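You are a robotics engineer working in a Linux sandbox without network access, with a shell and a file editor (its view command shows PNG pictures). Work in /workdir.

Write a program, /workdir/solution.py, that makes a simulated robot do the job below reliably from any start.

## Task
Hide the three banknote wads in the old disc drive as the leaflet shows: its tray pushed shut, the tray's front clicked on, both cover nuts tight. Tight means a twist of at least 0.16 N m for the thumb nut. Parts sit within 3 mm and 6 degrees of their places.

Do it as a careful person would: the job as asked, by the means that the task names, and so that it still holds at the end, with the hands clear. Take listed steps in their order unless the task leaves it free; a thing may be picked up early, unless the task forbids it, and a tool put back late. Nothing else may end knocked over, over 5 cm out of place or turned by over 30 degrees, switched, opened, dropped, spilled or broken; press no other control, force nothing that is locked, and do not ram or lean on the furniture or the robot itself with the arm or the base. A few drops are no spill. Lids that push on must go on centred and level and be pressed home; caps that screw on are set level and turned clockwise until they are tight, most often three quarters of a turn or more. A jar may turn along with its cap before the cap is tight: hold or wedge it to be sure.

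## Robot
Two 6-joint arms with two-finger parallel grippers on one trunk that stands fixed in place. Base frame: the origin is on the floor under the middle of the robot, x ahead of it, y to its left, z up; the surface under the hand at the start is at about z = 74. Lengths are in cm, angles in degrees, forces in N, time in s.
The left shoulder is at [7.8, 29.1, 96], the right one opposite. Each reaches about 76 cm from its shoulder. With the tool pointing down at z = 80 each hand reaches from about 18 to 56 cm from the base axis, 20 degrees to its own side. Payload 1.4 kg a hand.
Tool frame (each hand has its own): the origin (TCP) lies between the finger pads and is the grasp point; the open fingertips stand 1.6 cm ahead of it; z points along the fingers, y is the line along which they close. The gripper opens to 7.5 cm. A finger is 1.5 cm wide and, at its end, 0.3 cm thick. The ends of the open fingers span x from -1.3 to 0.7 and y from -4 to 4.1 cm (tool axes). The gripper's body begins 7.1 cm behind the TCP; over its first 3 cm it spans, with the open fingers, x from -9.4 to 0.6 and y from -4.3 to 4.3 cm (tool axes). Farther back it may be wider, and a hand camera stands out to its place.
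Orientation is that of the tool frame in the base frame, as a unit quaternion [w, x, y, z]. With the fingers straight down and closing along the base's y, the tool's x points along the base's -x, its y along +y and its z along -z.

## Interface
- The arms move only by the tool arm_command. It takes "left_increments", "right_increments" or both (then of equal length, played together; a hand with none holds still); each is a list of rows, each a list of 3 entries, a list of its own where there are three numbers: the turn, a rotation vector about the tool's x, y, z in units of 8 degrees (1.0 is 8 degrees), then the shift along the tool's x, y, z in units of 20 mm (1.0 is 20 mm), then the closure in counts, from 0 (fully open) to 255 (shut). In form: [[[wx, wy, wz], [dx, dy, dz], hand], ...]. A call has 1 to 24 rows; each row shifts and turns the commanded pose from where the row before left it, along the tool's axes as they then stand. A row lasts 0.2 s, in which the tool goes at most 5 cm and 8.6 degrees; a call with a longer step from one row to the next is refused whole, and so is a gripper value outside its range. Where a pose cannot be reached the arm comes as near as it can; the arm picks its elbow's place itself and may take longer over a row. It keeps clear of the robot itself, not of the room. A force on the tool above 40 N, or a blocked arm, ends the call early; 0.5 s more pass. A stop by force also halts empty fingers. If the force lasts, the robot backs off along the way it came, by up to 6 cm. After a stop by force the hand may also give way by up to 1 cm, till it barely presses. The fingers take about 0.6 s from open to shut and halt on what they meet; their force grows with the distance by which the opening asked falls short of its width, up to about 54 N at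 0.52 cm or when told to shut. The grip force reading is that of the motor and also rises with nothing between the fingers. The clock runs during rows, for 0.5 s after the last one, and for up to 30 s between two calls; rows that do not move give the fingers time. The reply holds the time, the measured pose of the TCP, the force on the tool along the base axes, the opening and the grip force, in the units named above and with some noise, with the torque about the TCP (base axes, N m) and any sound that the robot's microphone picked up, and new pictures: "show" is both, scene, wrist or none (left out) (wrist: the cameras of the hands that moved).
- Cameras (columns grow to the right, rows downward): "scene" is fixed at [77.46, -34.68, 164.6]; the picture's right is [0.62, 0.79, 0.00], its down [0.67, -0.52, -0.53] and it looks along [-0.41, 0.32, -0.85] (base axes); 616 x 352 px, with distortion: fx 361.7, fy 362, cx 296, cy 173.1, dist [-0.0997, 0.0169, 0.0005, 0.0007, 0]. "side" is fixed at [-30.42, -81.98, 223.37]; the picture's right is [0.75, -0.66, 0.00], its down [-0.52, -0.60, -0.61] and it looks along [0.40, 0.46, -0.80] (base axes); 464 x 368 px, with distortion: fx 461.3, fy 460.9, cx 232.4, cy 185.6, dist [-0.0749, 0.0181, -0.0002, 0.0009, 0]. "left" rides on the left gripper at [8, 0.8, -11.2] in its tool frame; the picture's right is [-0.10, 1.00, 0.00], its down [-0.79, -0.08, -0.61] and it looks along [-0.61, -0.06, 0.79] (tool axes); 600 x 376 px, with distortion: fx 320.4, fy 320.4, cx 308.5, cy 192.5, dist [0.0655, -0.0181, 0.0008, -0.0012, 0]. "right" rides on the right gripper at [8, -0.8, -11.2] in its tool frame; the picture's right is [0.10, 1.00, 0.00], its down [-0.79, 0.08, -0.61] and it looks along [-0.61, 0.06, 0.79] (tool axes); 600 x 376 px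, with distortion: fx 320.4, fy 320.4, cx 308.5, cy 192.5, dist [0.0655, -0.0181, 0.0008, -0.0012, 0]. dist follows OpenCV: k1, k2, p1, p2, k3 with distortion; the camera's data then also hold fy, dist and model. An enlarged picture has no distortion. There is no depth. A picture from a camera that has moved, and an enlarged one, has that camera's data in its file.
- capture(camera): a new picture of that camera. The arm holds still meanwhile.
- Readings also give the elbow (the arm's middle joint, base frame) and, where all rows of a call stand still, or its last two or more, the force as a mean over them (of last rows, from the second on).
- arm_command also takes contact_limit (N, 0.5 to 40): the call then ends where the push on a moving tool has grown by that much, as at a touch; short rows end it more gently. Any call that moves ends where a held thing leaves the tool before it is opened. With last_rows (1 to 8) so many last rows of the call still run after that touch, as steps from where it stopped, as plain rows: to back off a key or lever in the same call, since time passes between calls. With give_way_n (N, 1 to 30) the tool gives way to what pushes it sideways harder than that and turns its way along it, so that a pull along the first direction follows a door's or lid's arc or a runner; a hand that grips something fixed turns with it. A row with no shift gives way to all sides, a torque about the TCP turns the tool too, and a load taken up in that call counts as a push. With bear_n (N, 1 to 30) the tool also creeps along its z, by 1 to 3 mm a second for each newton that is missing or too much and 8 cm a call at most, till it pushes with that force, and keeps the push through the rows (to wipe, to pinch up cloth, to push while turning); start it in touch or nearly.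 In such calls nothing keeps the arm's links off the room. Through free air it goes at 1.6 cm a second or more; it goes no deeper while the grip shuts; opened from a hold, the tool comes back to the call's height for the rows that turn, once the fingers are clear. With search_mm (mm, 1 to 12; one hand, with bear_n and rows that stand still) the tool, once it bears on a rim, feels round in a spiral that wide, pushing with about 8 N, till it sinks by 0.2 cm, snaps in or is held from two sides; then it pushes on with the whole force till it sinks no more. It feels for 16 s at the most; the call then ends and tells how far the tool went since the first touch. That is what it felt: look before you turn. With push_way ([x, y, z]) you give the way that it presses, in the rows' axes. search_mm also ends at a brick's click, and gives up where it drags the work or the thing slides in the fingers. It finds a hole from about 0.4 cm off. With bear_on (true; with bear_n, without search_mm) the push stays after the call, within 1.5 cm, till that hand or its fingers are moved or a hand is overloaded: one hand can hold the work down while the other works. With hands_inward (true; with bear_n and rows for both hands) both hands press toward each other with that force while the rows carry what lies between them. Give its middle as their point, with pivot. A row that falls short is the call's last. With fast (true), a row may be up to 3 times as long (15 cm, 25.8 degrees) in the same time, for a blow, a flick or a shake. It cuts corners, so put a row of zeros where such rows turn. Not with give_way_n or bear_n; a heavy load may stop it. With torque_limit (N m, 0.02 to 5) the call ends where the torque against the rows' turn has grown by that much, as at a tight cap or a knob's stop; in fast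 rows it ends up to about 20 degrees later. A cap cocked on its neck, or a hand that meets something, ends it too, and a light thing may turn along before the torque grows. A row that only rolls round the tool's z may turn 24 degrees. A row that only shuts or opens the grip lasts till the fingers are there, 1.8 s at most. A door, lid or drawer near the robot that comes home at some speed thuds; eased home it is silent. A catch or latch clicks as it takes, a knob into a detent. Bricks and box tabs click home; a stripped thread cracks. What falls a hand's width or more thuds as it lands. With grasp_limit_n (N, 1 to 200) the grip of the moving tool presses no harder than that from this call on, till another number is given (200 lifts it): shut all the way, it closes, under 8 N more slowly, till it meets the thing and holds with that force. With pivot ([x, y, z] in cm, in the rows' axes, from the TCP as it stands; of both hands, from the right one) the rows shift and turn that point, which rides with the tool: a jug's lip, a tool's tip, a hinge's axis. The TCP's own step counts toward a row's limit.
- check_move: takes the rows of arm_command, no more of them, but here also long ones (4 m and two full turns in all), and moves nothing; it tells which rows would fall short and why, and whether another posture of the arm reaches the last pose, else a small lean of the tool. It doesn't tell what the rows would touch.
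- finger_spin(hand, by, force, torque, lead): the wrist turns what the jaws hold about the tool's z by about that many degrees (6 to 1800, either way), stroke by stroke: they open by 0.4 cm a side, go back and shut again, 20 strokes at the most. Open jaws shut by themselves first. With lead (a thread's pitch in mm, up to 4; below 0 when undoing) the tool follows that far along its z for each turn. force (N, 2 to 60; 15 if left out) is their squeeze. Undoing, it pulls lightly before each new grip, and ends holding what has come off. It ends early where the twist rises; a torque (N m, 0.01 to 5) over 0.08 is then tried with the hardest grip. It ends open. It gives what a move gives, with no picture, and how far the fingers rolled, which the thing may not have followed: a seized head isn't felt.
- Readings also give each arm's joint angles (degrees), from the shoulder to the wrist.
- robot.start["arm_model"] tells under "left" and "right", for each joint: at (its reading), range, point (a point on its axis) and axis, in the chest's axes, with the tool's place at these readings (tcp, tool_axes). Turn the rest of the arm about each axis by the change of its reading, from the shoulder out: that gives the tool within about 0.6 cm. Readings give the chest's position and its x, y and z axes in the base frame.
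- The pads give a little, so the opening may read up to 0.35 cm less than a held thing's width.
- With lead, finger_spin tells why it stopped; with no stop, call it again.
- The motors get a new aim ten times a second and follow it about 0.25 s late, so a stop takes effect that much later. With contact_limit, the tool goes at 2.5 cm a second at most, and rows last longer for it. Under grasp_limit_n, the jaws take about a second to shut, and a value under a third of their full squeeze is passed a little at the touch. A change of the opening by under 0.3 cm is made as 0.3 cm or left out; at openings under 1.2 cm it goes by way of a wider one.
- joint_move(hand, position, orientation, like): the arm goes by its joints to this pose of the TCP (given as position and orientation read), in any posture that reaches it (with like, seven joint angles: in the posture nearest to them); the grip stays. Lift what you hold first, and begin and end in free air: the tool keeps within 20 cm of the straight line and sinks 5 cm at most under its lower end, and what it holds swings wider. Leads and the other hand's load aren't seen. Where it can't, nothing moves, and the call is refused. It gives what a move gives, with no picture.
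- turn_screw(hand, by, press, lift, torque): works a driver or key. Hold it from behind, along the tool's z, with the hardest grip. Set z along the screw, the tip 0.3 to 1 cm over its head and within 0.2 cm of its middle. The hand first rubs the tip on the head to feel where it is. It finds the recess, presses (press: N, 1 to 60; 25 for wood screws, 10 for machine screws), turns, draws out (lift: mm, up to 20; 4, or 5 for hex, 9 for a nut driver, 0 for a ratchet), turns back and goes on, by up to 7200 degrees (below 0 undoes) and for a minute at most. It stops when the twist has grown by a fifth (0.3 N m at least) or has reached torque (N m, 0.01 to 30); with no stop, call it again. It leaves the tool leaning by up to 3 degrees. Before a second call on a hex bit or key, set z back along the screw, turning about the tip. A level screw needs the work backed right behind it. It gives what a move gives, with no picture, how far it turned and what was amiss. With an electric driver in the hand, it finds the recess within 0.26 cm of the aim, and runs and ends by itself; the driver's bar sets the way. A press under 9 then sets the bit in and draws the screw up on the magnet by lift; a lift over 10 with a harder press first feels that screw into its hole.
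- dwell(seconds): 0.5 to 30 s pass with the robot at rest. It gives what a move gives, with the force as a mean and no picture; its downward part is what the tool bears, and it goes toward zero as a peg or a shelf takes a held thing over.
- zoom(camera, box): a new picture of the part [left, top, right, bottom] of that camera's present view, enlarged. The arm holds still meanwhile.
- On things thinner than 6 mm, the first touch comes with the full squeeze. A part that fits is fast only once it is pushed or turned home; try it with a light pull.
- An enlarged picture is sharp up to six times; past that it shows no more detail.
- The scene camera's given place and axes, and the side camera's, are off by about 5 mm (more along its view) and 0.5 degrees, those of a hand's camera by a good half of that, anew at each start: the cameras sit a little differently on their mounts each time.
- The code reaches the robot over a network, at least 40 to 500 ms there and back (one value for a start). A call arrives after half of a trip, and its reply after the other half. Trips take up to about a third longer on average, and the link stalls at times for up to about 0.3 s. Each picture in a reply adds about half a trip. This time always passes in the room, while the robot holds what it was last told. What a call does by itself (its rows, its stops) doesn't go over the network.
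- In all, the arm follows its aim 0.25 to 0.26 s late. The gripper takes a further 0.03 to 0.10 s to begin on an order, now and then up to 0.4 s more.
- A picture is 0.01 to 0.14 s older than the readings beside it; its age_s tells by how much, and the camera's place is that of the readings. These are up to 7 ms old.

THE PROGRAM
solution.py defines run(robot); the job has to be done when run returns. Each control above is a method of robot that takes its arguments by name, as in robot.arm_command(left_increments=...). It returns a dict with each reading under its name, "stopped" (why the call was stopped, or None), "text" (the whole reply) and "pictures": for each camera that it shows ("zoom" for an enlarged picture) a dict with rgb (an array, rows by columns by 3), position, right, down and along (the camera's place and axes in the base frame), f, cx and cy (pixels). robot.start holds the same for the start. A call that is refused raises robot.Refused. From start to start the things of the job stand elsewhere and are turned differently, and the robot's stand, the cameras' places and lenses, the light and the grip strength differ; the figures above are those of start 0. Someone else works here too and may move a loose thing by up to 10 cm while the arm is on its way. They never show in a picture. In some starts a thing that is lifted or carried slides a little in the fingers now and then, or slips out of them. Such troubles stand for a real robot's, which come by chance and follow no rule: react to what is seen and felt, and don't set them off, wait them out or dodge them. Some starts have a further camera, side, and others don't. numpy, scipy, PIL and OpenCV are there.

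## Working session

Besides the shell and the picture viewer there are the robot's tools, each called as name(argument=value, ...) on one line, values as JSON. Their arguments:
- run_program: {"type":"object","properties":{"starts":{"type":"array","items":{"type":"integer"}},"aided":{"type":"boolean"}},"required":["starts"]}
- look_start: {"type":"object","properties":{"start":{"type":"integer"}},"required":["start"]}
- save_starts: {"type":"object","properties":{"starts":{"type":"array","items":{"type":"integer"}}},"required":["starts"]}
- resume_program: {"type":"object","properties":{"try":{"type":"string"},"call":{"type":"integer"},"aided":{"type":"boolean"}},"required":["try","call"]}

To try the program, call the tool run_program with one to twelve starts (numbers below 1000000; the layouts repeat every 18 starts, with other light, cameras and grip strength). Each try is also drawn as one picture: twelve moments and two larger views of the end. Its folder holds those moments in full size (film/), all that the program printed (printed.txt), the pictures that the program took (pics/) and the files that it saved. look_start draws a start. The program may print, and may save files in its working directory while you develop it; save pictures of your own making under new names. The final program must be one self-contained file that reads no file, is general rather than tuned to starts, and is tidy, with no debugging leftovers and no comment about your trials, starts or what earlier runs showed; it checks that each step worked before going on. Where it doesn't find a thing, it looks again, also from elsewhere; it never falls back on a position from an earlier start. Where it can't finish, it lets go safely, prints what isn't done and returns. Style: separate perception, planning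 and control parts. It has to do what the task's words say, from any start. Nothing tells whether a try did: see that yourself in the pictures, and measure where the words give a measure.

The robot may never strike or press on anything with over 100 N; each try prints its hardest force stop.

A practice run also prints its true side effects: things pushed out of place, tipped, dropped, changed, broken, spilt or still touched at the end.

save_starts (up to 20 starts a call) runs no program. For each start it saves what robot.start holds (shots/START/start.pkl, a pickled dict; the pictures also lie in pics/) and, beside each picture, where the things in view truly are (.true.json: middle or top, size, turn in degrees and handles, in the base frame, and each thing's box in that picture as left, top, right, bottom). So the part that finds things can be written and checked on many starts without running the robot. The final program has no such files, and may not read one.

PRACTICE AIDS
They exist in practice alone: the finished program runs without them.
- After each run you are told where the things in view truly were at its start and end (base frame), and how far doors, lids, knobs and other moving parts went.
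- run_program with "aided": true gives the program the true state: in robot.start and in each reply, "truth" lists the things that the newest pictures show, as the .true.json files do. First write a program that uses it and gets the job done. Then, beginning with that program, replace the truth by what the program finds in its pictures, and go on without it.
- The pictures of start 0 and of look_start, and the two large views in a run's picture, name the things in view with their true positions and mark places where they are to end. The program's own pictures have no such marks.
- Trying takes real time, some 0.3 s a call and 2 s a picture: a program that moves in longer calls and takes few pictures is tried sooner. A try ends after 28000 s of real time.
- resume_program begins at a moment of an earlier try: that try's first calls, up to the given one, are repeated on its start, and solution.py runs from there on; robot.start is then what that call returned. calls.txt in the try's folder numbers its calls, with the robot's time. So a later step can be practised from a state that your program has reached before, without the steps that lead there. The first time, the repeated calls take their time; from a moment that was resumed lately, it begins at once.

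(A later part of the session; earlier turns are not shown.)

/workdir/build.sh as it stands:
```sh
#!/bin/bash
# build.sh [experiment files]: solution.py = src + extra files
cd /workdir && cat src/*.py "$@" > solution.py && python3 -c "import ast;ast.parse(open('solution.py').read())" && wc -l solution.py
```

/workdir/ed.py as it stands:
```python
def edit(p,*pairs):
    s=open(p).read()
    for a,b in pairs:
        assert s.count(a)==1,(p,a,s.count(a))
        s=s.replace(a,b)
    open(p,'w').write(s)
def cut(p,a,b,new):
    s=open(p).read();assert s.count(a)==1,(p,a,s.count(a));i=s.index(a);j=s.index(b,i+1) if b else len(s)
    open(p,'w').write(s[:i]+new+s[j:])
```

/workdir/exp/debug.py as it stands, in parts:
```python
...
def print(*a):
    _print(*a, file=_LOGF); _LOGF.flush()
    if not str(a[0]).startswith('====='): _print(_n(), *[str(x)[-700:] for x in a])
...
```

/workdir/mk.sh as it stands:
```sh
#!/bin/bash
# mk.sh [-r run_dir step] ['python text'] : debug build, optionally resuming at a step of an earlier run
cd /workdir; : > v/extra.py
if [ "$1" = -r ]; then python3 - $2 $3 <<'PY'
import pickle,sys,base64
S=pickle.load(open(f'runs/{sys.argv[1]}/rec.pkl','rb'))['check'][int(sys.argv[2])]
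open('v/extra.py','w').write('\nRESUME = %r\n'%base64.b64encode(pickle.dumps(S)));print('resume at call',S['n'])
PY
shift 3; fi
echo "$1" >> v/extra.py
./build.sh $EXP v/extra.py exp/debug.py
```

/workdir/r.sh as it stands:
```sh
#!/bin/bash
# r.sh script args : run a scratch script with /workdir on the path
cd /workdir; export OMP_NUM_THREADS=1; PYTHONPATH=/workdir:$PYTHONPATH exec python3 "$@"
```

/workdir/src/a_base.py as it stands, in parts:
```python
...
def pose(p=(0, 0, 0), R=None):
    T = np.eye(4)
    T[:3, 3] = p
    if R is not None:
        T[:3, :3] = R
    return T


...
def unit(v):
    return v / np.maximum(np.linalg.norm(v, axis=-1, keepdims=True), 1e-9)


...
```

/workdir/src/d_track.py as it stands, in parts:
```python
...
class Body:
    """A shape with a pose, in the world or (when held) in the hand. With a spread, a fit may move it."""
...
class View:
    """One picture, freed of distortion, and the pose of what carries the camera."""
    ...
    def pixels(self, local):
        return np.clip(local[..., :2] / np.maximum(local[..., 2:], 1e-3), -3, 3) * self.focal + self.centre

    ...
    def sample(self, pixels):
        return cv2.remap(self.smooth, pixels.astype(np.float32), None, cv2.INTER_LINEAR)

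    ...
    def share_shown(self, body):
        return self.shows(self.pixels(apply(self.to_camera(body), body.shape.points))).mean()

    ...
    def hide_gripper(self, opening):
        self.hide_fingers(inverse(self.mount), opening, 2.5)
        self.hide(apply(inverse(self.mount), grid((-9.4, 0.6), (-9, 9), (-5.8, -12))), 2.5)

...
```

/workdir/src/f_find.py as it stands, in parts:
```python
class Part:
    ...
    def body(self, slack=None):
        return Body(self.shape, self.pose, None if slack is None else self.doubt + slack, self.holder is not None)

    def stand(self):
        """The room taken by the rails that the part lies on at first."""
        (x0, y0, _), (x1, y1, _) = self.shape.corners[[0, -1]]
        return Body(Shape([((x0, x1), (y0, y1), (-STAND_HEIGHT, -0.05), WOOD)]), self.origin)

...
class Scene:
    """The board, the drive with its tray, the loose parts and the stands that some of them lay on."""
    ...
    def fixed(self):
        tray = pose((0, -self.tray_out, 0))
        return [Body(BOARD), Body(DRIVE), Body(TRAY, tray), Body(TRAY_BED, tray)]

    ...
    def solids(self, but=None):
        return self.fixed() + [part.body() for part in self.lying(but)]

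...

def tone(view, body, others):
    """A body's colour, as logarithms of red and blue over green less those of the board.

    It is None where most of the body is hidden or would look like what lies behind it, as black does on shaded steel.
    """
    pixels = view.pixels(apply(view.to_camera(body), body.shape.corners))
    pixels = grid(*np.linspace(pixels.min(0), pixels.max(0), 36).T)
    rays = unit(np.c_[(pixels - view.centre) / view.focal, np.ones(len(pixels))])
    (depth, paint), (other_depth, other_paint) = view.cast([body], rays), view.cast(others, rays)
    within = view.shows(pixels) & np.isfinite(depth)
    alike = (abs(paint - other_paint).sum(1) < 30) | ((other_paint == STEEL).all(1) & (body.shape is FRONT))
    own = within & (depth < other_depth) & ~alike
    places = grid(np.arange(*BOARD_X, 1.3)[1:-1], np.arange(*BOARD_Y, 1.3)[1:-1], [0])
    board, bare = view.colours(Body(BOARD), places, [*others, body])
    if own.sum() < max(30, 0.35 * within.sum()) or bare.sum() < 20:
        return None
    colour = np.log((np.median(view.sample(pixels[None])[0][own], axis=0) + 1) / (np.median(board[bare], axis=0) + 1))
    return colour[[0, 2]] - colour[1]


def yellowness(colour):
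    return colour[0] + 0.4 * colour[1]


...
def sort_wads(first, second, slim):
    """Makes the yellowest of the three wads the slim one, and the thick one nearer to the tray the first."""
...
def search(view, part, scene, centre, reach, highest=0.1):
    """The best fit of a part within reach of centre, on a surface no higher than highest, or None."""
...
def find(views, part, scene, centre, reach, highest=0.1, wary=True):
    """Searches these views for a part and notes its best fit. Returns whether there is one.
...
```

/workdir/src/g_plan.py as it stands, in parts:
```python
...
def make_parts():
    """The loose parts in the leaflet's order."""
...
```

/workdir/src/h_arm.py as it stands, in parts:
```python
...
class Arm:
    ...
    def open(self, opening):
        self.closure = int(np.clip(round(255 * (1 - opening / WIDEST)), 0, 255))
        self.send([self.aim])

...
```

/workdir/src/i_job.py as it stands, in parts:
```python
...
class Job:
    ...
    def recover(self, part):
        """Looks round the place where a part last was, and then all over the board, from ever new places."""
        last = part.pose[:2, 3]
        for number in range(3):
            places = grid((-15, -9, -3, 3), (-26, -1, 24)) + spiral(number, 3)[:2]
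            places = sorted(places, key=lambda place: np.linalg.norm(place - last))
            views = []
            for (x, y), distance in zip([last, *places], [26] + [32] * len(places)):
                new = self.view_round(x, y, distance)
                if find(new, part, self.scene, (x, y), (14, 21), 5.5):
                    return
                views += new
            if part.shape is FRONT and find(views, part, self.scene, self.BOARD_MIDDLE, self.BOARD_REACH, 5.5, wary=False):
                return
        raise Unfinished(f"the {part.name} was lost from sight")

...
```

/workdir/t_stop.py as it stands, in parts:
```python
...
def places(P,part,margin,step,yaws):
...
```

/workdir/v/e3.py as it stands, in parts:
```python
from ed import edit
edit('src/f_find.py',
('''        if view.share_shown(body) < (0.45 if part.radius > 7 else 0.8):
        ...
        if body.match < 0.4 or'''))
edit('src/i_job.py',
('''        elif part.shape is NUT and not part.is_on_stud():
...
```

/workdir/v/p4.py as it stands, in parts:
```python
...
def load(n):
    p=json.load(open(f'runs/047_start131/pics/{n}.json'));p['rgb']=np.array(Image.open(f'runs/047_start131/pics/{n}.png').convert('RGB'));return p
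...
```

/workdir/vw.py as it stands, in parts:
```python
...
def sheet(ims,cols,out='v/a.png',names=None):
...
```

```bash
cd /workdir; ls runs/*/rec.pkl | wc -l; du -sh runs; df -h . | tail -1; cat t_surv.py; cat > v/p5.py <<'E'
from dev import *
out=[]
for f in sorted(glob.glob('runs/04*/rec.pkl')+glob.glob('runs/03[5-9]*/rec.pkl')):
    try: R=pickle.load(open(f,'rb'))
    except Exception as e: print(f,e);continue
    if 1 not in R['check'] or R['base']: continue
    C=R['check'][1];S=Scene(make_parts())
    for pt,s in zip(S.parts,C['parts']): vars(pt).update(s)
    st={i:S.parts[i].tone for i in (0,1,3)};T={0:[],1:[],3:[]}
    start={i:p.pose for i,p in enumerate(S.parts)}
    for L in R['log']:
        try: pic=(R['calls'][L['k']][2] if L['n']>1 else R['start'])['pictures'][L['arm']]
        except KeyError: continue
        notes=[(i,P,h,m,s) for i,P,h,m,s in L['notes']]
        if L['n']<=C['n']: notes=[(i,start[i],False,1,99) for i in (0,1,3)]
        S.tray_out=L['tray']
        for i,P,h,m,s in notes:
            if not h and m>.45: S.parts[i].pose=P
        v=None
        for i,P,h,m,s in notes:
            if i in T and not h and m>.6 and s>30:
                if v is None: v=View(pic,L['carrier'],L['mount']);v.hide_gripper(L['opening'])
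                b=Body(S.parts[i].shape,P)
                if v.share_shown(b)<.3: continue
                t=tone(v,b,S.solids(S.parts[i]))
                if t is not None: T[i].append((L['n'],L['arm'],*t,v.share_shown(b),unit((v.camera-P)[:3,3])[2],np.linalg.norm((v.camera-P)[:3,3]),abs(P[0,3])<6 and abs(P[1,3])<10))
    out.append((f,st,T))
    print(f[5:17],'stored',*['%.2f'%yellowness(st[i]) for i in st],'|',*['[%.2f %.2f %.2f]'%tuple(np.percentile([yellowness(t[2:4]) for t in T[i]] or [9],(0,50,100))) for i in T],flush=True)
pickle.dump(out,open('v/tones.pkl','wb'))
E
./r.sh v/p5.py
```

```text
125
17G	runs
/dev/vda        252G   20G   62G  25% /
# replays the survey's views of recorded runs and compares with what was found then
from dev import *
for run in sys.argv[1:]:
    R=pickle.load(open(f'runs/{run}/rec.pkl','rb'));C=R['check'][1];views=[]
    for L in R['log']:
        if L['n']>C['n'] or not L['ok']: continue
        pic=(R['calls'][L['k']][2] if L['k']>=0 and R['calls'][L['k']][0]=='arm_command' else R['start'])['pictures'][L['arm']]
        v=View(pic,L['carrier'],L['mount']);v.hide_gripper(L['opening']);views.append(v)
    S=Scene(make_parts());first,second,card,slim,front,cover,*nuts=S.parts;t=time.time();o=[]
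    for vs in (views[:4],views[4:]):
        for p in (cover,card,first,second,slim,front,*nuts):
            if p.pose is None: find(vs,p,S,(-3.5,-3),(20,42))
    for p in S.parts:
        if p.pose is None: o.append(p.name+' NONE');continue
        d=min(np.linalg.norm((q['pose']-p.pose)[:2,3])+np.linalg.norm((q['pose']-p.pose)[2,:3]) for q in C['parts'])
        if d>0.15: o.append(f'{p.name} {d:.2f} t{tilt_of(p.pose):.0f}')
    print(run,len(views),round(time.time()-t),o,flush=True)
036_start76/ stored -0.13 -0.14 0.02 | [-0.17 -0.14 -0.10] [-0.21 -0.16 -0.08] [-0.05 0.04 0.07]
036_start77/ stored -0.14 -0.15 0.04 | [-0.22 -0.06 0.21] [-0.23 -0.14 -0.08] [-0.03 0.02 0.04]
036_start78/ stored -0.10 -0.11 0.07 | [-0.19 -0.17 -0.08] [-0.25 -0.14 -0.10] [-0.09 0.02 0.13]
036_start79/ stored -0.10 -0.11 0.13 | [-0.18 -0.11 -0.09] [-0.22 -0.13 -0.09] [-0.11 0.02 0.06]
036_start82/ stored -0.13 -0.11 0.03 | [-0.20 -0.12 -0.08] [-0.30 -0.19 -0.09] [-0.02 0.03 0.04]
036_start89/ stored -0.11 -0.11 0.09 | [-0.19 -0.11 0.15] [-0.20 -0.14 -0.09] [0.00 0.03 0.07]
038_start72/ stored -0.11 -0.15 0.02 | [-0.22 -0.15 -0.09] [-0.27 -0.15 -0.09] [-0.09 -0.01 0.06]
038_start73/ stored -0.10 -0.12 0.05 | [-0.19 -0.06 -0.02] [-0.21 -0.16 -0.09] [0.01 0.03 0.08]
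038_start74/ stored -0.11 -0.12 0.03 | [-0.18 -0.12 0.19] [-0.25 -0.16 0.07] [-0.01 0.03 0.05]
038_start75/ stored -0.13 -0.12 0.15 | [-0.26 -0.18 -0.08] [-0.21 -0.15 -0.13] [-0.09 -0.01 0.05]
038_start82/ stored -0.13 -0.11 0.02 | [-0.20 -0.11 -0.05] [-0.28 -0.15 -0.07] [-0.02 0.02 0.06]
038_start83/ stored -0.13 -0.10 0.04 | [-0.17 -0.15 -0.09] [-0.18 -0.15 -0.09] [-0.04 0.03 0.04]
038_start85/ stored -0.11 -0.12 0.20 | [-0.25 -0.09 0.19] [-0.25 -0.21 -0.08] [-0.08 0.01 0.11]
038_start86/ stored -0.12 -0.16 0.04 | [-0.22 -0.14 -0.06] [-0.22 -0.17 -0.13] [-0.01 0.02 0.05]
040_start101 stored -0.11 -0.09 0.01 | [-0.19 -0.13 -0.09] [-0.19 -0.14 -0.09] [0.00 0.03 0.17]
040_start90/ stored -0.09 -0.13 0.03 | [-0.24 -0.13 -0.11] [-0.24 -0.17 -0.11] [-0.10 -0.00 0.05]
040_start91/ stored -0.10 -0.13 0.03 | [-0.18 -0.06 -0.03] [-0.23 -0.13 -0.07] [-0.01 0.03 0.09]
040_start92/ stored -0.12 -0.14 0.11 | [-0.35 -0.12 0.14] [-0.40 -0.17 -0.13] [-0.00 0.02 0.05]
040_start93/ stored -0.10 -0.12 0.05 | [-0.26 -0.15 -0.07] [-0.18 -0.15 -0.13] [-0.10 -0.00 0.05]
040_start94/ stored -0.09 -0.12 0.21 | [-0.25 -0.16 -0.10] [-0.23 -0.16 -0.12] [0.04 0.05 0.05]
040_start95/ stored -0.11 -0.11 0.03 | [-0.23 -0.13 0.14] [-0.24 -0.15 0.08] [-0.06 0.02 0.11]
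040_start96/ stored -0.13 -0.14 0.02 | [-0.25 -0.19 -0.10] [-0.18 -0.14 -0.12] [-0.02 0.03 0.06]
040_start97/ stored -0.10 -0.09 0.01 | [-0.23 -0.11 -0.07] [-0.24 -0.11 -0.08] [-0.14 0.02 0.05]
040_start98/ stored -0.12 -0.11 0.02 | [-0.28 -0.20 -0.12] [-0.32 -0.16 -0.09] [0.00 0.03 0.05]
040_start99/ stored -0.10 -0.11 0.02 | [-0.25 -0.19 -0.10] [-0.26 -0.16 -0.11] [-0.13 0.01 0.04]
041_start100 stored -0.10 -0.10 0.12 | [-0.18 -0.11 -0.07] [-0.29 -0.15 -0.05] [0.01 0.02 0.06]
041_start93/ stored -0.11 -0.14 0.05 | [-0.29 -0.13 -0.05] [-0.19 -0.15 -0.12] [-0.10 0.00 0.05]
041_start94/ stored -0.09 -0.11 0.20 | [-0.24 -0.15 -0.11] [-0.22 -0.16 -0.12] [-0.05 0.01 0.06]
041_start95/ stored -0.12 -0.12 0.03 | [-0.24 -0.12 0.20] [-0.23 -0.15 0.13] [-0.04 0.03 0.06]
041_start97/ stored -0.11 -0.11 0.02 | [-0.21 -0.11 -0.04] [-0.23 -0.12 -0.08] [-0.07 0.02 0.05]
042_start102 stored -0.13 -0.11 0.03 | [-0.18 -0.12 -0.05] [-0.16 -0.11 -0.08] [0.01 0.03 0.07]
042_start103 stored -0.10 -0.11 0.13 | [-0.19 0.11 0.20] [-0.24 -0.18 -0.05] [-0.09 0.02 0.09]
042_start104 stored -0.12 -0.14 0.14 | [-0.18 -0.14 -0.05] [-0.23 -0.17 -0.14] [-0.07 0.00 0.04]
042_start105 stored -0.11 -0.09 0.03 | [-0.22 -0.21 -0.10] [-0.20 -0.13 -0.10] [-0.06 -0.04 0.05]
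042_start106 stored -0.13 -0.15 0.03 | [-0.20 -0.14 0.07] [-0.22 -0.15 -0.06] [-0.02 0.03 0.05]
042_start107 stored -0.13 -0.12 0.11 | [-0.23 -0.11 -0.06] [-0.25 -0.16 -0.12] [-0.01 0.04 0.05]
042_start108 stored -0.09 -0.12 0.07 | [-0.23 -0.12 -0.10] [-0.23 -0.15 -0.09] [-0.11 -0.03 0.07]
042_start109 stored -0.11 -0.12 0.03 | [-0.19 -0.08 -0.02] [-0.24 -0.17 -0.09] [-0.05 0.01 0.04]
042_start110 stored -0.09 -0.11 0.03 | [-0.15 -0.12 -0.10] [-0.21 -0.16 -0.11] [-0.01 0.02 0.03]
042_start111 stored -0.09 -0.11 0.03 | [-0.20 -0.11 -0.06] [-0.20 -0.12 -0.10] [-0.07 -0.00 0.05]
042_start112 stored -0.12 -0.17 0.04 | [-0.23 -0.16 -0.13] [-0.20 -0.17 -0.12] [-0.11 0.02 0.06]
042_start113 stored -0.15 -0.15 0.02 | [-0.23 -0.15 0.07] [-0.25 -0.18 -0.10] [-0.05 0.02 0.07]
043_start114 stored -0.09 -0.12 0.04 | [-0.21 -0.15 -0.08] [-0.16 -0.13 -0.11] [-0.04 0.01 0.05]
043_start115 stored -0.11 -0.12 0.04 | [-0.18 -0.11 -0.08] [-0.22 -0.12 -0.11] [-0.07 0.03 0.08]
043_start116 stored -0.11 -0.13 0.04 | [-0.25 -0.11 0.21] [-0.29 -0.17 -0.12] [-0.02 0.04 0.06]
043_start117 stored -0.14 -0.13 0.02 | [-0.24 -0.15 -0.08] [-0.22 -0.17 -0.09] [-0.03 0.01 0.03]
043_start118 stored -0.13 -0.14 0.10 | [-0.21 -0.15 0.11] [-0.30 -0.16 -0.09] [-0.00 0.03 0.09]
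043_start119 stored -0.14 -0.11 0.02 | [-0.25 -0.15 -0.00] [-0.19 -0.14 -0.05] [-0.01 0.04 0.17]
043_start120 stored -0.11 -0.09 0.04 | [-0.17 -0.12 -0.04] [-0.16 -0.12 -0.07] [0.01 0.04 0.06]
043_start121 stored -0.14 -0.15 0.13 | [-0.26 -0.09 0.24] [-0.28 -0.22 -0.01] [-0.09 -0.00 0.06]
043_start122 stored -0.14 -0.16 0.14 | [-0.23 -0.15 -0.06] [-0.19 -0.17 -0.10] [-0.08 0.02 0.05]
043_start123 stored -0.11 -0.12 0.12 | [-0.26 -0.23 -0.07] [-0.22 -0.15 -0.06] [-0.10 0.01 0.03]
043_start124 stored -0.11 -0.14 0.02 | [-0.21 -0.16 0.09] [-0.21 -0.15 -0.05] [0.01 0.04 0.07]
043_start125 stored -0.12 -0.13 0.09 | [-0.20 -0.12 0.15] [-0.19 -0.14 -0.10] [-0.00 0.02 0.04]
045_start110 stored -0.09 -0.12 0.02 | [-0.15 -0.12 0.13] [-0.21 -0.17 -0.11] [-0.01 0.03 0.04]
045_start115 stored -0.10 -0.12 0.03 | [-0.23 -0.11 -0.08] [-0.23 -0.12 -0.09] [-0.06 0.03 0.07]
045_start117 stored -0.13 -0.13 0.02 | [-0.22 -0.15 0.01] [-0.22 -0.17 0.00] [-0.02 0.02 0.03]
045_start121 stored -0.15 -0.15 0.13 | [-0.25 -0.13 0.21] [-0.29 -0.22 -0.08] [-0.13 -0.01 0.08]
045_start122 stored -0.14 -0.16 0.14 | [-0.16 -0.13 -0.06] [-0.21 -0.15 -0.09] [-0.01 0.01 0.03]
045_start124 stored -0.11 -0.14 0.01 | [-0.21 -0.16 0.08] [-0.20 -0.14 -0.05] [-0.00 0.04 0.06]
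046_start110 stored -0.09 -0.11 0.03 | [-0.14 -0.12 0.13] [-0.22 -0.17 -0.11] [-0.00 0.02 0.04]
046_start121 stored -0.15 -0.16 0.13 | [-0.23 -0.12 0.24] [-0.27 -0.23 -0.14] [-0.12 0.01 0.06]
046_start122 stored -0.14 -0.16 0.13 | [-0.18 -0.14 -0.06] [-0.21 -0.17 -0.11] [-0.01 0.02 0.05]
046_start124 stored -0.11 -0.14 0.02 | [-0.21 -0.15 0.13] [-0.19 -0.13 -0.06] [-0.01 0.03 0.07]
048_start131 stored 0.01 -0.16 0.13 | [-0.22 -0.15 -0.08] [-0.19 -0.15 -0.07] [0.02 0.02 0.03]
```

```bash
cd /workdir; cat > v/p6.py <<'E'
from dev import *
ims=[];names=[]
for run in ('048_start131','040_start94','043_start121'):
    R=pickle.load(open(f'runs/{run}/rec.pkl','rb'));C=R['check'][1];S=Scene(make_parts())
    for pt,s in zip(S.parts,C['parts']): vars(pt).update(s)
    for L in R['log'][:4]:
        pic=(R['calls'][L['k']][2] if L['n']>1 else R['start'])['pictures'][L['arm']]
        v=View(pic,L['carrier'],L['mount']);v.hide_gripper(L['opening'])
        print(run,L['n'],L['arm'],[(i,t,'%.2f'%yellowness(t)) for i in (0,1,3) if v.share_shown(S.parts[i].body())>.3 for t in [tone(v,S.parts[i].body(),S.solids(S.parts[i]))] if t is not None])
        ims.append(pic['rgb']);names.append(run[4:]+' %d'%L['n']+L['arm'])
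sheet(ims,4,names=names)
E
./r.sh v/p6.py
```

```text
048_start131 1 left [(0, array([ 0.08, -0.64], dtype=float32), '-0.18'), (1, array([ 0.07, -0.61], dtype=float32), '-0.18')]
048_start131 1 right [(0, array([ 0.05, -0.68], dtype=float32), '-0.22'), (1, array([ 0.06, -0.62], dtype=float32), '-0.19'), (3, array([ 0.2 , -0.44], dtype=float32), '0.03')]
048_start131 3 left [(0, array([ 0.08, -0.63], dtype=float32), '-0.17'), (1, array([ 0.09, -0.56], dtype=float32), '-0.14')]
048_start131 5 right [(3, array([ 0.2 , -0.46], dtype=float32), '0.02')]
040_start94 1 left [(0, array([ 0.12, -0.57], dtype=float32), '-0.10'), (1, array([ 0.11, -0.58], dtype=float32), '-0.12')]
040_start94 1 right [(3, array([ 0.24, -0.48], dtype=float32), '0.05')]
040_start94 3 left [(0, array([ 0.11, -0.57], dtype=float32), '-0.12'), (1, array([ 0.1 , -0.58], dtype=float32), '-0.13')]
040_start94 5 right [(3, array([ 0.24, -0.5 ], dtype=float32), '0.04')]
043_start121 1 left [(0, array([ 0.08, -0.56], dtype=float32), '-0.14'), (1, array([ 0.06, -0.6 ], dtype=float32), '-0.18')]
043_start121 1 right [(3, array([ 0.16, -0.48], dtype=float32), '-0.03')]
043_start121 3 left [(0, array([ 0.08, -0.57], dtype=float32), '-0.15'), (1, array([ 0.07, -0.6 ], dtype=float32), '-0.17')]
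043_start121 5 right [(3, array([ 0.22, -0.52], dtype=float32), '0.02')]
```

View /workdir/v/a.png

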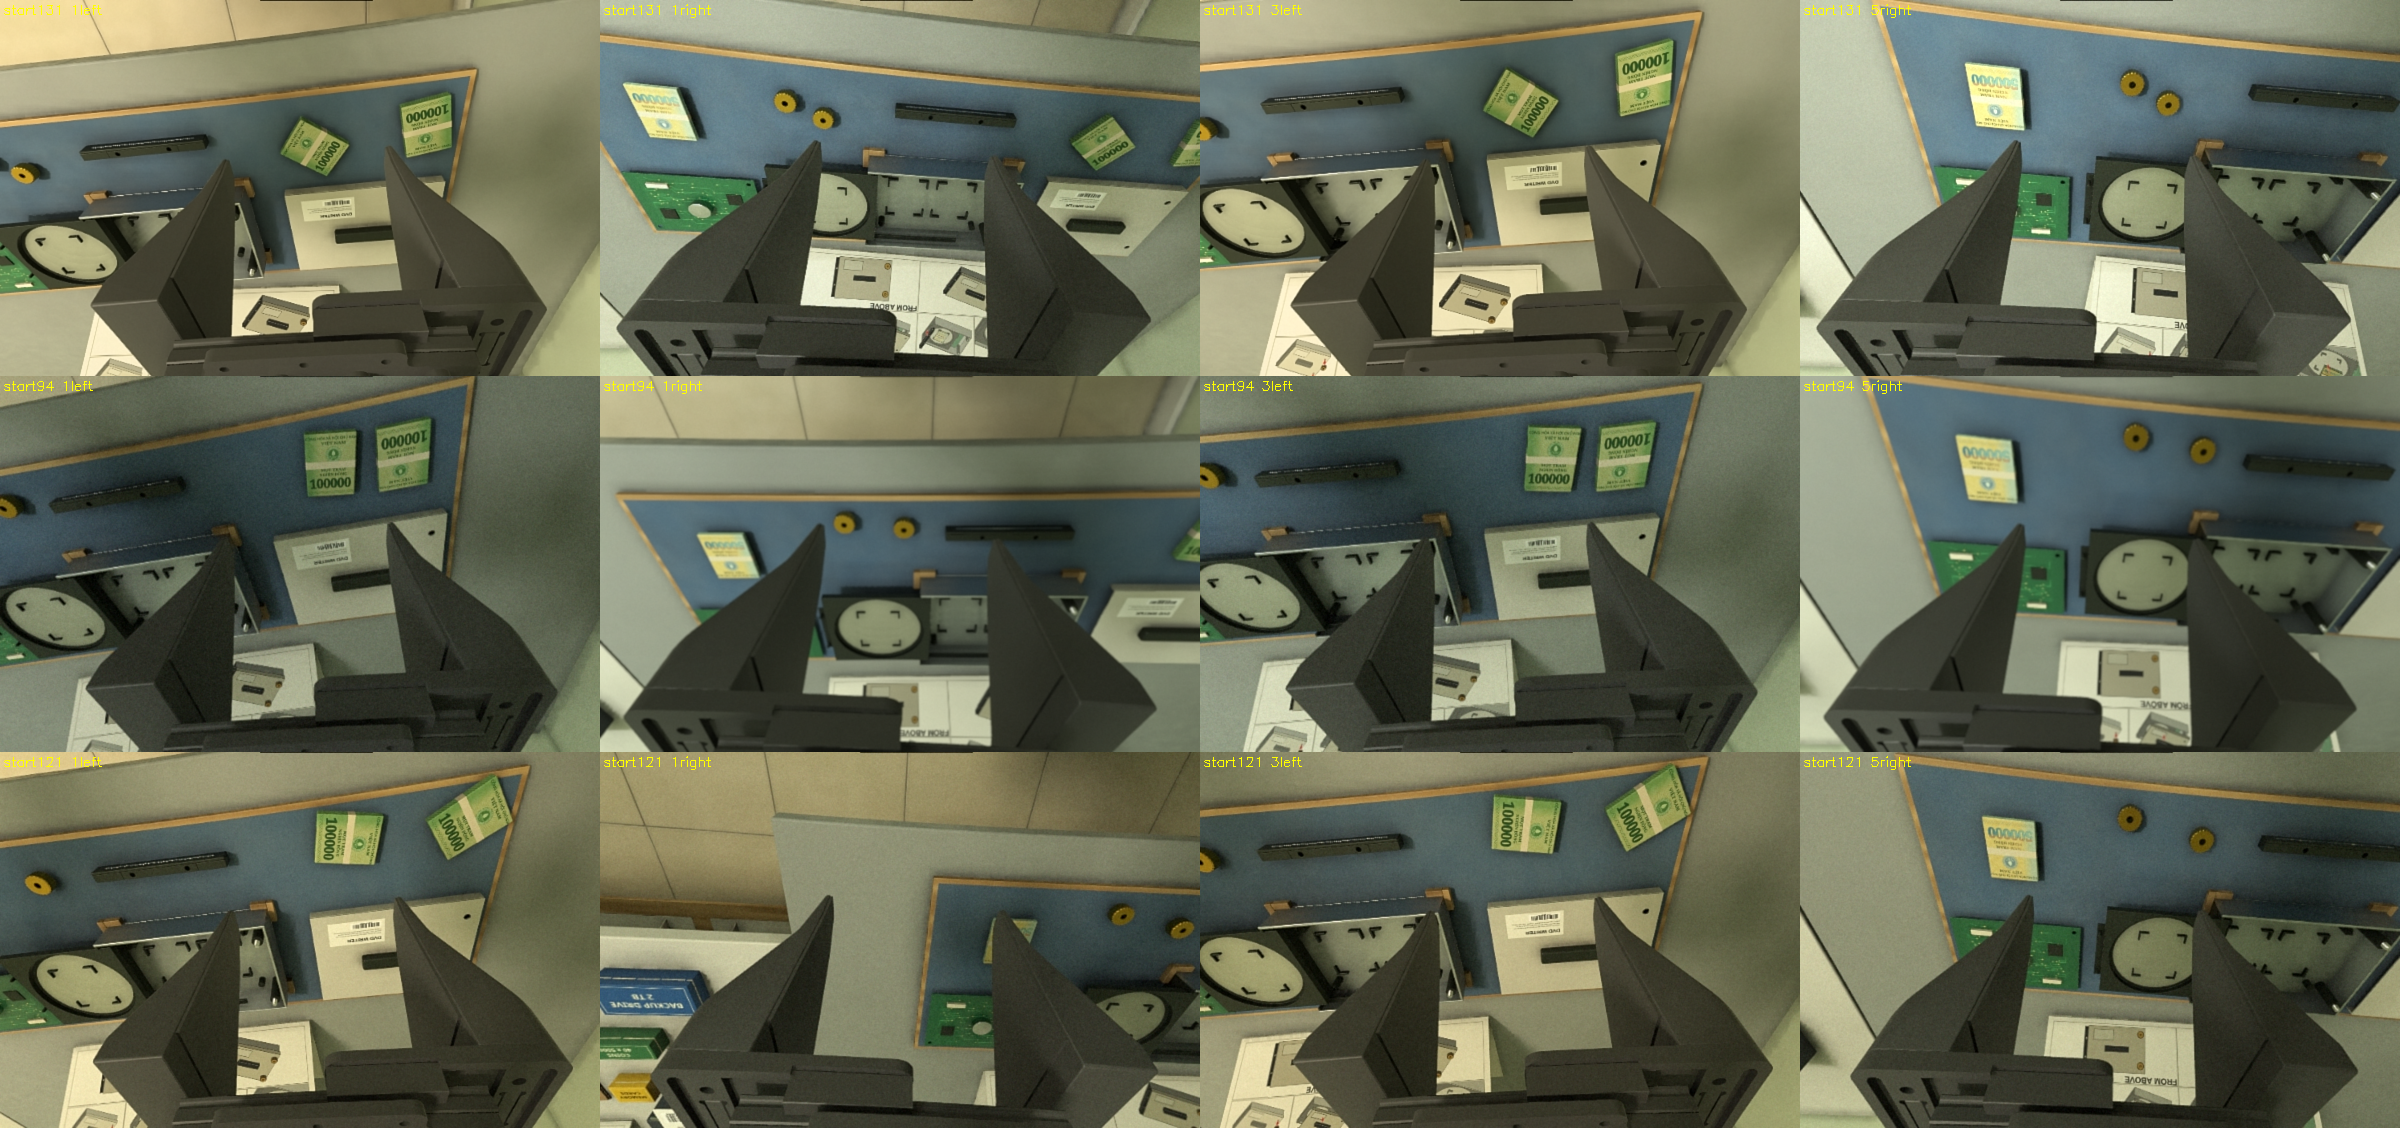

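```bash
cd /workdir; cat > v/e1.py <<'E'
from ed import edit
edit('src/f_find.py',
('''def tone(view, body, others):
    """A body's colour, as logarithms of red and blue over green less those of the board.
''','''def chroma(colours):
    """The logarithms of red and blue over green, which shade does not change."""
    logs = np.log(colours + 1)
    return logs[..., [0, 2]] - logs[..., [1]]


def tone(view, body, others):
    """A body's chroma less that of the board.
'''),
('''    colour = np.log((np.median(view.sample(pixels[None])[0][own], axis=0) + 1) / (np.median(board[bare], axis=0) + 1))
    return colour[[0, 2]] - colour[1]
''','''    return chroma(np.median(view.sample(pixels[None])[0][own], axis=0)) - np.median(chroma(board[bare]), axis=0)
'''))
E
PYTHONPATH=. python3 v/e1.py
cat > v/p7.py <<'E'
from dev import *
rows=[]
for f in sorted(glob.glob('runs/04*/rec.pkl')+glob.glob('runs/03[5-9]*/rec.pkl')):
    R=pickle.load(open(f,'rb'))
    if 1 not in R['check'] or R['base']: continue
    C=R['check'][1];S=Scene(make_parts())
    for pt,s in zip(S.parts,C['parts']): vars(pt).update(s)
    T={0:[],1:[],3:[],4:[]}
    for L in R['log']:
        if L['n']>C['n']: break
        try: pic=(R['calls'][L['k']][2] if L['n']>1 else R['start'])['pictures'][L['arm']]
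        except KeyError: continue
        v=View(pic,L['carrier'],L['mount']);v.hide_gripper(L['opening'])
        for i in T:
            b=S.parts[i].body()
            if v.share_shown(b)<.6: continue
            t=tone(v,b,S.fixed()+[S.parts[5].body()])
            if t is not None: T[i].append(t)
    Y=lambda i:[yellowness(t) for t in T[i]] or [np.nan]
    th=Y(0)+Y(1);fr=[t[0]-t[1] for t in T[4]] or [np.nan]
    rows.append((min(th),max(th),min(Y(3)),max(Y(3)),min(Y(3))-max(th),max(t[1] for i in (0,1,3) for t in T[i]),min(fr)))
    print(f[5:17],np.array(rows[-1]),flush=True)
print(np.nanpercentile(rows,(0,5,50,95,100),axis=0))
E
./r.sh v/p7.py
```

```text
036_start76/ [-0.14 -0.09  0.05  0.07  0.14 -0.47  0.46]
036_start77/ [-0.18 -0.12  0.04  0.05  0.17 -0.45  0.33]
036_start78/ [-0.14 -0.1   0.08  0.13  0.17 -0.34  0.39]
036_start79/ [-0.13 -0.11  0.04  0.05  0.15 -0.48  0.46]
036_start82/ [-0.18 -0.12  0.04  0.05  0.16 -0.49  0.37]
036_start89/ [-0.14 -0.12  0.03  0.04  0.15 -0.47  0.32]
038_start72/ [-0.13 -0.11  0.04  0.07  0.15 -0.42  0.48]
038_start73/ [-0.12 -0.1   0.06  0.06  0.16 -0.45  0.44]
038_start74/ [-0.14 -0.13  0.04  0.05  0.17 -0.46  0.39]
038_start75/ [-0.17 -0.12  0.03  0.05  0.15 -0.47  0.37]
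038_start82/ [-0.18 -0.12  0.04  0.05  0.16 -0.49  0.39]
038_start83/ [-0.15 -0.12  0.04  0.04  0.16 -0.49  0.36]
038_start85/ [-0.13 -0.11  0.09  0.14  0.21 -0.32  0.36]
038_start86/ [-0.16 -0.12  0.04  0.04  0.16 -0.5   0.44]
040_start101 [-0.14 -0.11  0.03  0.03  0.14 -0.5   0.35]
040_start90/ [-0.12 -0.1   0.05  0.06  0.15 -0.47  0.45]
040_start91/ [-0.13 -0.11  0.04  0.04  0.16 -0.48  0.47]
040_start92/ [-0.15 -0.13  0.02  0.05  0.14 -0.38  0.34]
040_start93/ [-0.13 -0.1   0.05  0.06  0.16 -0.48  0.42]
040_start94/ [-0.12 -0.1   0.05  0.06  0.15 -0.47  0.41]
040_start95/ [-0.2  -0.13  0.03  0.04  0.16 -0.45  0.35]
040_start96/ [-0.2  -0.13  0.03  0.05  0.16 -0.48  0.5 ]
040_start97/ [-0.11 -0.09  0.05  0.05  0.14 -0.43  0.49]
040_start98/ [-0.13 -0.12  0.04  0.04  0.15 -0.49  0.33]
040_start99/ [-0.15 -0.13  0.03  0.03  0.15 -0.49  0.34]
041_start100 [-0.19 -0.12  0.04  0.04  0.15 -0.41  0.4 ]
041_start93/ [-0.14 -0.1   0.06  0.06  0.16 -0.47  0.42]
041_start94/ [-0.13 -0.1   0.05  0.06  0.15 -0.47  0.41]
041_start95/ [-0.2  -0.13  0.04  0.04  0.16 -0.44  0.36]
041_start97/ [-0.11 -0.1   0.04  0.05  0.14 -0.43  0.47]
042_start102 [-0.16 -0.11  0.04  0.04  0.15 -0.49  0.37]
042_start103 [-0.13 -0.09  0.04  0.06  0.14 -0.4   0.37]
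042_start104 [-0.16 -0.12  0.03  0.03  0.15 -0.49  0.43]
042_start105 [-0.11 -0.1   0.03  0.04  0.14 -0.41  0.4 ]
042_start106 [-0.17 -0.13  0.04  0.06  0.17 -0.47  0.4 ]
042_start107 [-0.21 -0.11  0.05  0.06  0.16 -0.46  0.37]
042_start108 [-0.12 -0.09  0.06  0.08  0.15 -0.43  0.46]
042_start109 [-0.12 -0.11  0.04  0.04  0.15 -0.5   0.42]
042_start110 [-0.13 -0.11  0.04  0.04  0.15 -0.48  0.35]
042_start111 [-0.17 -0.11  0.04  0.05  0.14 -0.46  0.35]
042_start112 [-0.16 -0.12  0.02  0.06  0.14 -0.49  0.42]
042_start113 [-0.19 -0.14  0.05  0.08  0.19 -0.39  0.34]
043_start114 [-0.12 -0.09  0.05  0.06  0.14 -0.47  0.45]
043_start115 [-0.12 -0.11  0.05  0.07  0.16 -0.47  0.49]
043_start116 [-0.14 -0.12  0.05  0.05  0.17 -0.45  0.36]
043_start117 [-0.14 -0.13  0.03  0.04  0.17 -0.47  0.35]
043_start118 [-0.19 -0.14  0.04  0.06  0.17 -0.47  0.39]
043_start119 [-0.15 -0.1   0.03  0.03  0.14 -0.49  0.35]
043_start120 [-0.13 -0.1   0.05  0.05  0.15 -0.46  0.35]
043_start121 [-0.17 -0.13  0.03  0.03  0.16 -0.5   0.43]
043_start122 [-0.16 -0.13  0.04  0.04  0.17 -0.5   0.45]
043_start123 [-0.11 -0.1   0.03  0.03  0.13 -0.48  0.41]
043_start124 [-0.19 -0.12  0.04  0.06  0.15 -0.38  0.36]
043_start125 [-0.14 -0.12  0.03  0.04  0.15 -0.48  0.34]
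045_start110 [-0.13 -0.11  0.03  0.04  0.14 -0.48  0.35]
045_start115 [-0.11 -0.1   0.05  0.07  0.15 -0.47  0.49]
045_start117 [-0.14 -0.12  0.03  0.04  0.16 -0.47  0.35]
045_start121 [-0.17 -0.13  0.03  0.03  0.16 -0.5   0.43]
045_start122 [-0.16 -0.13  0.04  0.04  0.17 -0.5   0.45]
045_start124 [-0.19 -0.12  0.04  0.06  0.15 -0.38  0.36]
046_start110 [-0.12 -0.11  0.03  0.04  0.14 -0.48  0.35]
046_start121 [-0.17 -0.13  0.03  0.03  0.16 -0.49  0.43]
046_start122 [-0.16 -0.13  0.04  0.04  0.17 -0.5   0.45]
046_start124 [-0.19 -0.12  0.04  0.06  0.15 -0.38  0.36]
048_start131 [-0.2  -0.15  0.03  0.06  0.17 -0.42  0.33]
[[-0.21 -0.15  0.02  0.03  0.13 -0.5   0.32]
 [-0.2  -0.13  0.03  0.03  0.14 -0.5   0.33]
 [-0.14 -0.12  0.04  0.05  0.15 -0.47  0.39]
 [-0.11 -0.09  0.06  0.08  0.17 -0.38  0.49]
 [-0.11 -0.09  0.09  0.14  0.21 -0.32  0.5 ]]
```

```bash
cd /workdir; cat > v/e2.py <<'E'
from ed import edit
edit('src/i_job.py',
('''        """Looks round the place where a part last was, and then all over the board, from ever new places."""
        last = part.pose[:2, 3]
        for number in range(3):
''','''        """Looks round the place where a part last was, and then all over the board, from ever new places.

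        The last round does not insist on the colour that was noted for it.
        """
        last = part.pose[:2, 3]
        for number in range(3):
            part.tone = part.tone if number < 2 else None
'''))
E
PYTHONPATH=. python3 v/e2.py
python3 - <<'E'
s=open('/workdir/v/p4.py').read()
s=s.replace("ims=[]\n","""ims=[];views=[]
for L in R['log'][:4]:
    v=View((R['calls'][L['k']][2] if L['n']>1 else R['start'])['pictures'][L['arm']],L['carrier'],L['mount']);v.hide_gripper(L['opening']);views.append(v)
S=Scene(make_parts());first,second,card,slim,front,cover,*nuts=S.parts
for p in (cover,card,first,second,slim): find(views,p,S,(-3.5,-3),(20,42))
sort_wads(first,second,slim)
for i in (0,1,3): C['parts'][i]['tone']=S.parts[i].tone;print(i,S.parts[i].tone,yellowness(S.parts[i].tone))
""")
open('/workdir/v/p4.py','w').write(s)
E
./r.sh v/p4.py 004_left 049_left 053_right 059_left 062_left 065_left; ./r.sh v/p5.py | cut -d'|' -f2 | tail -32
```

```text
0 [ 0.07 -0.66] -0.19631872
1 [ 0.06 -0.59] -0.17238998
3 [ 0.21 -0.45] 0.027130127
004_left 3 stored [ 0.07 -0.66] [-11.84 19.62 0.00 y-126.3 t0.0]
 reg 0.7847840535816655
  [-11.40 14.86 -0.00 y31.5 t0.0] 0.03 69 1.00 [-0.04 -0.09] False
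  search [-11.85 19.62 -0.00 y-126.3 t0.0]
049_left 39 stored [ 0.07 -0.66] [-11.84 19.62 0.00 y-126.3 t0.0]
 reg 0.7737065243033939
  [-10.97 14.96 -0.03 y29.9 t0.0] 0.93 106 1.00 [ 0.09 -0.63] False
  search [-10.97 14.96 -0.03 y29.9 t0.0]
053_right 42 stored [ 0.07 -0.66] [-11.84 19.62 0.00 y-126.3 t0.0]
 reg 0.7804816841773349
  [-13.68 21.74 -0.01 y29.7 t0.0] 0.59 107 1.00 [ 0.1  -0.62] False
  search [-14.21 21.45 -0.03 y29.7 t0.0]
059_left 39 stored [ 0.07 -0.66] [-11.84 19.62 0.00 y-126.3 t0.0]
 reg 0.82217662057778
  [-14.23 21.44 -0.01 y29.7 t0.0] 0.94 81 0.78 [ 0.1  -0.56] False
  search None
062_left 3 stored [ 0.07 -0.66] [-11.84 19.62 0.00 y-126.3 t0.0]
 reg 0.7797232599002736
  [-14.22 21.47 -0.00 y29.7 t0.0] 0.87 76 0.91 [ 0.1  -0.56] False
  search [-14.23 21.47 -0.00 y29.7 t0.0]
065_left 3 stored [ 0.07 -0.66] [-11.84 19.62 0.00 y-126.3 t0.0]
 reg 0.8080041606766619
  [-14.26 21.47 -0.00 y29.7 t0.0] 0.76 78 1.00 [ 0.09 -0.57] False
  search [-14.26 21.47 -0.00 y29.6 t0.0]
 [-0.22 -0.20 -0.10] [-0.19 -0.14 -0.10] [-0.04 -0.03 0.04]
 [-0.18 -0.13 0.11] [-0.21 -0.16 -0.10] [-0.03 0.03 0.06]
 [-0.21 -0.10 -0.05] [-0.24 -0.17 -0.11] [0.00 0.03 0.06]
 [-0.22 -0.14 -0.09] [-0.22 -0.15 -0.10] [-0.11 -0.03 0.07]
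 [-0.19 -0.09 -0.06] [-0.22 -0.16 -0.11] [-0.06 0.01 0.04]
 [-0.15 -0.12 -0.08] [-0.22 -0.17 -0.11] [-0.01 0.02 0.04]
 [-0.17 -0.14 -0.06] [-0.19 -0.13 -0.12] [-0.06 -0.01 0.04]
 [-0.17 -0.14 -0.12] [-0.18 -0.17 -0.13] [-0.02 0.01 0.06]
 [-0.20 -0.13 0.08] [-0.25 -0.18 -0.10] [-0.04 0.02 0.07]
 [-0.19 -0.16 -0.10] [-0.16 -0.12 -0.11] [-0.04 0.01 0.05]
 [-0.17 -0.11 -0.10] [-0.21 -0.13 -0.11] [-0.05 0.03 0.09]
 [-0.22 -0.07 0.17] [-0.26 -0.16 -0.12] [0.02 0.04 0.05]
 [-0.24 -0.14 -0.03] [-0.21 -0.17 -0.04] [-0.03 0.01 0.04]
 [-0.19 -0.11 0.09] [-0.29 -0.16 -0.08] [-0.00 0.03 0.08]
 [-0.25 -0.14 -0.06] [-0.18 -0.14 -0.11] [-0.01 0.03 0.12]
 [-0.17 -0.11 0.02] [-0.17 -0.12 -0.07] [0.00 0.04 0.08]
 [-0.23 -0.13 0.18] [-0.25 -0.20 -0.07] [-0.08 -0.00 0.05]
 [-0.15 -0.14 -0.06] [-0.18 -0.16 -0.10] [-0.06 0.02 0.06]
 [-0.28 -0.22 -0.07] [-0.21 -0.17 -0.05] [-0.08 -0.00 0.04]
 [-0.21 -0.14 0.07] [-0.19 -0.15 -0.09] [0.01 0.03 0.06]
 [-0.14 -0.11 0.10] [-0.19 -0.15 -0.10] [-0.01 0.02 0.04]
 [-0.13 -0.12 0.10] [-0.22 -0.16 -0.12] [-0.01 0.02 0.04]
 [-0.19 -0.11 -0.10] [-0.22 -0.12 -0.11] [-0.04 0.03 0.07]
 [-0.21 -0.15 -0.11] [-0.22 -0.17 -0.11] [-0.02 0.01 0.04]
 [-0.23 -0.13 0.16] [-0.26 -0.21 -0.10] [-0.09 -0.01 0.05]
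 [-0.15 -0.13 -0.06] [-0.20 -0.16 -0.10] [-0.01 0.01 0.04]
 [-0.20 -0.13 0.07] [-0.19 -0.14 -0.09] [-0.01 0.03 0.06]
 [-0.15 -0.11 0.12] [-0.22 -0.17 -0.12] [-0.00 0.02 0.04]
 [-0.22 -0.13 0.16] [-0.25 -0.21 -0.12] [-0.08 0.00 0.04]
 [-0.15 -0.13 -0.06] [-0.20 -0.17 -0.11] [-0.02 0.02 0.05]
 [-0.20 -0.14 0.10] [-0.19 -0.14 -0.09] [-0.01 0.03 0.06]
 [-0.20 -0.15 -0.09] [-0.18 -0.15 -0.11] [0.02 0.04 0.05]
```

```bash
cd /workdir; for s in 129 132 133; do echo $s; cat runs/047_start$s/printed.txt; ls runs/047_start$s/film | tr '\n' ' '; done
```

```text
129
Starting over: the drive is not seen where it should be
Starting over: the tray front has slid in the fingers
00_0s.png 01_60s.png 02_104s.png 03_149s.png 04_209s.png 05_290s.png 06_452s.png 07_629s.png 08_786s.png 09_926s.png 10_1141s.png 11_1296s.png 132
Starting over: the thick wad has slid in the fingers
00_0s.png 01_65s.png 02_105s.png 03_168s.png 04_234s.png 05_320s.png 06_455s.png 07_630s.png 08_825s.png 09_1020s.png 10_1201s.png 11_1396s.png 133
Starting over: stopped in row 4 (left hand): the held thing left the tool; the commanded pose is now the measured one
00_0s.png 01_60s.png 02_101s.png 03_166s.png 04_229s.png 05_315s.png 06_434s.png 07_594s.png 08_774s.png 09_956s.png 10_1119s.png 11_1302s.png 
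```

View /workdir/runs/047_start133/film.png

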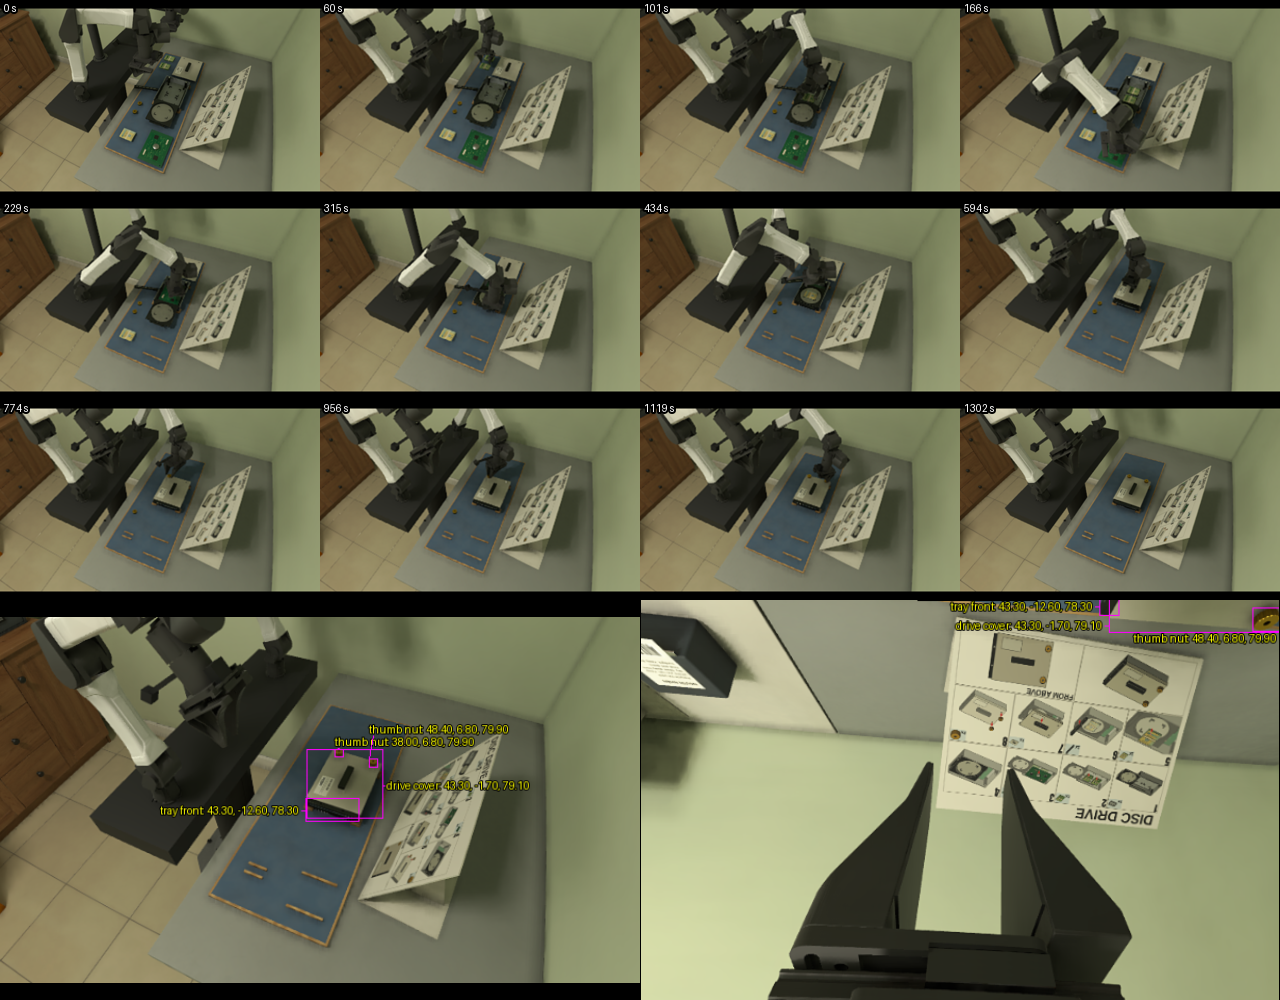

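```bash
cd /workdir
./mk.sh; cat > t_again.py <<'E'
# would a re-search (as after a part was moved) accept each part in the views that show it?
from dev import *
rng=np.random.default_rng(0)
for run in sys.argv[1:]:
    R=pickle.load(open(f'runs/{run}/rec.pkl','rb'));C=R['check'][1];views=[]
    for L in R['log']:
        if L['n']>C['n'] or not L['ok']: continue
        pic=(R['calls'][L['k']][2] if L['n']>1 else R['start'])['pictures'][L['arm']]
        v=View(pic,L['carrier'],L['mount']);v.hide_gripper(L['opening']);views.append(v)
    S=Scene(make_parts());o=[]
    for p,s in zip(S.parts,C['parts']): vars(p).update(s)
    S.stands=[S.parts[2].stand(),S.parts[3].stand()]
    for i,p in enumerate(S.parts):
        vs=sorted(views,key=lambda v:-v.share_shown(p.body()))[:2]
        p.tone=tone(vs[1],p.body(),S.fixed()) if i in (0,1,3) else p.tone
        v=vs[0];b=search(v,p,S,p.pose[:2,3]+rng.uniform(-6,6,2),12,5.5)
        d=np.inf if b is None else np.linalg.norm((b.pose-p.pose)[:2,3])
        o.append('ok' if d<.4 and abs(b.pose-p.pose)[2,3]<.5 else f'{p.name}:{d:.1f}/{v.share_shown(p.body()):.2f}'+('' if b is None else '/z%.1f'%(b.pose-p.pose)[2,3]))
    print(run,o,flush=True)
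E
(./r.sh t_again.py $(ls runs | grep -E '^04[23]_') > v/again.txt 2>&1 &)
```

```text
2506 solution.py
```

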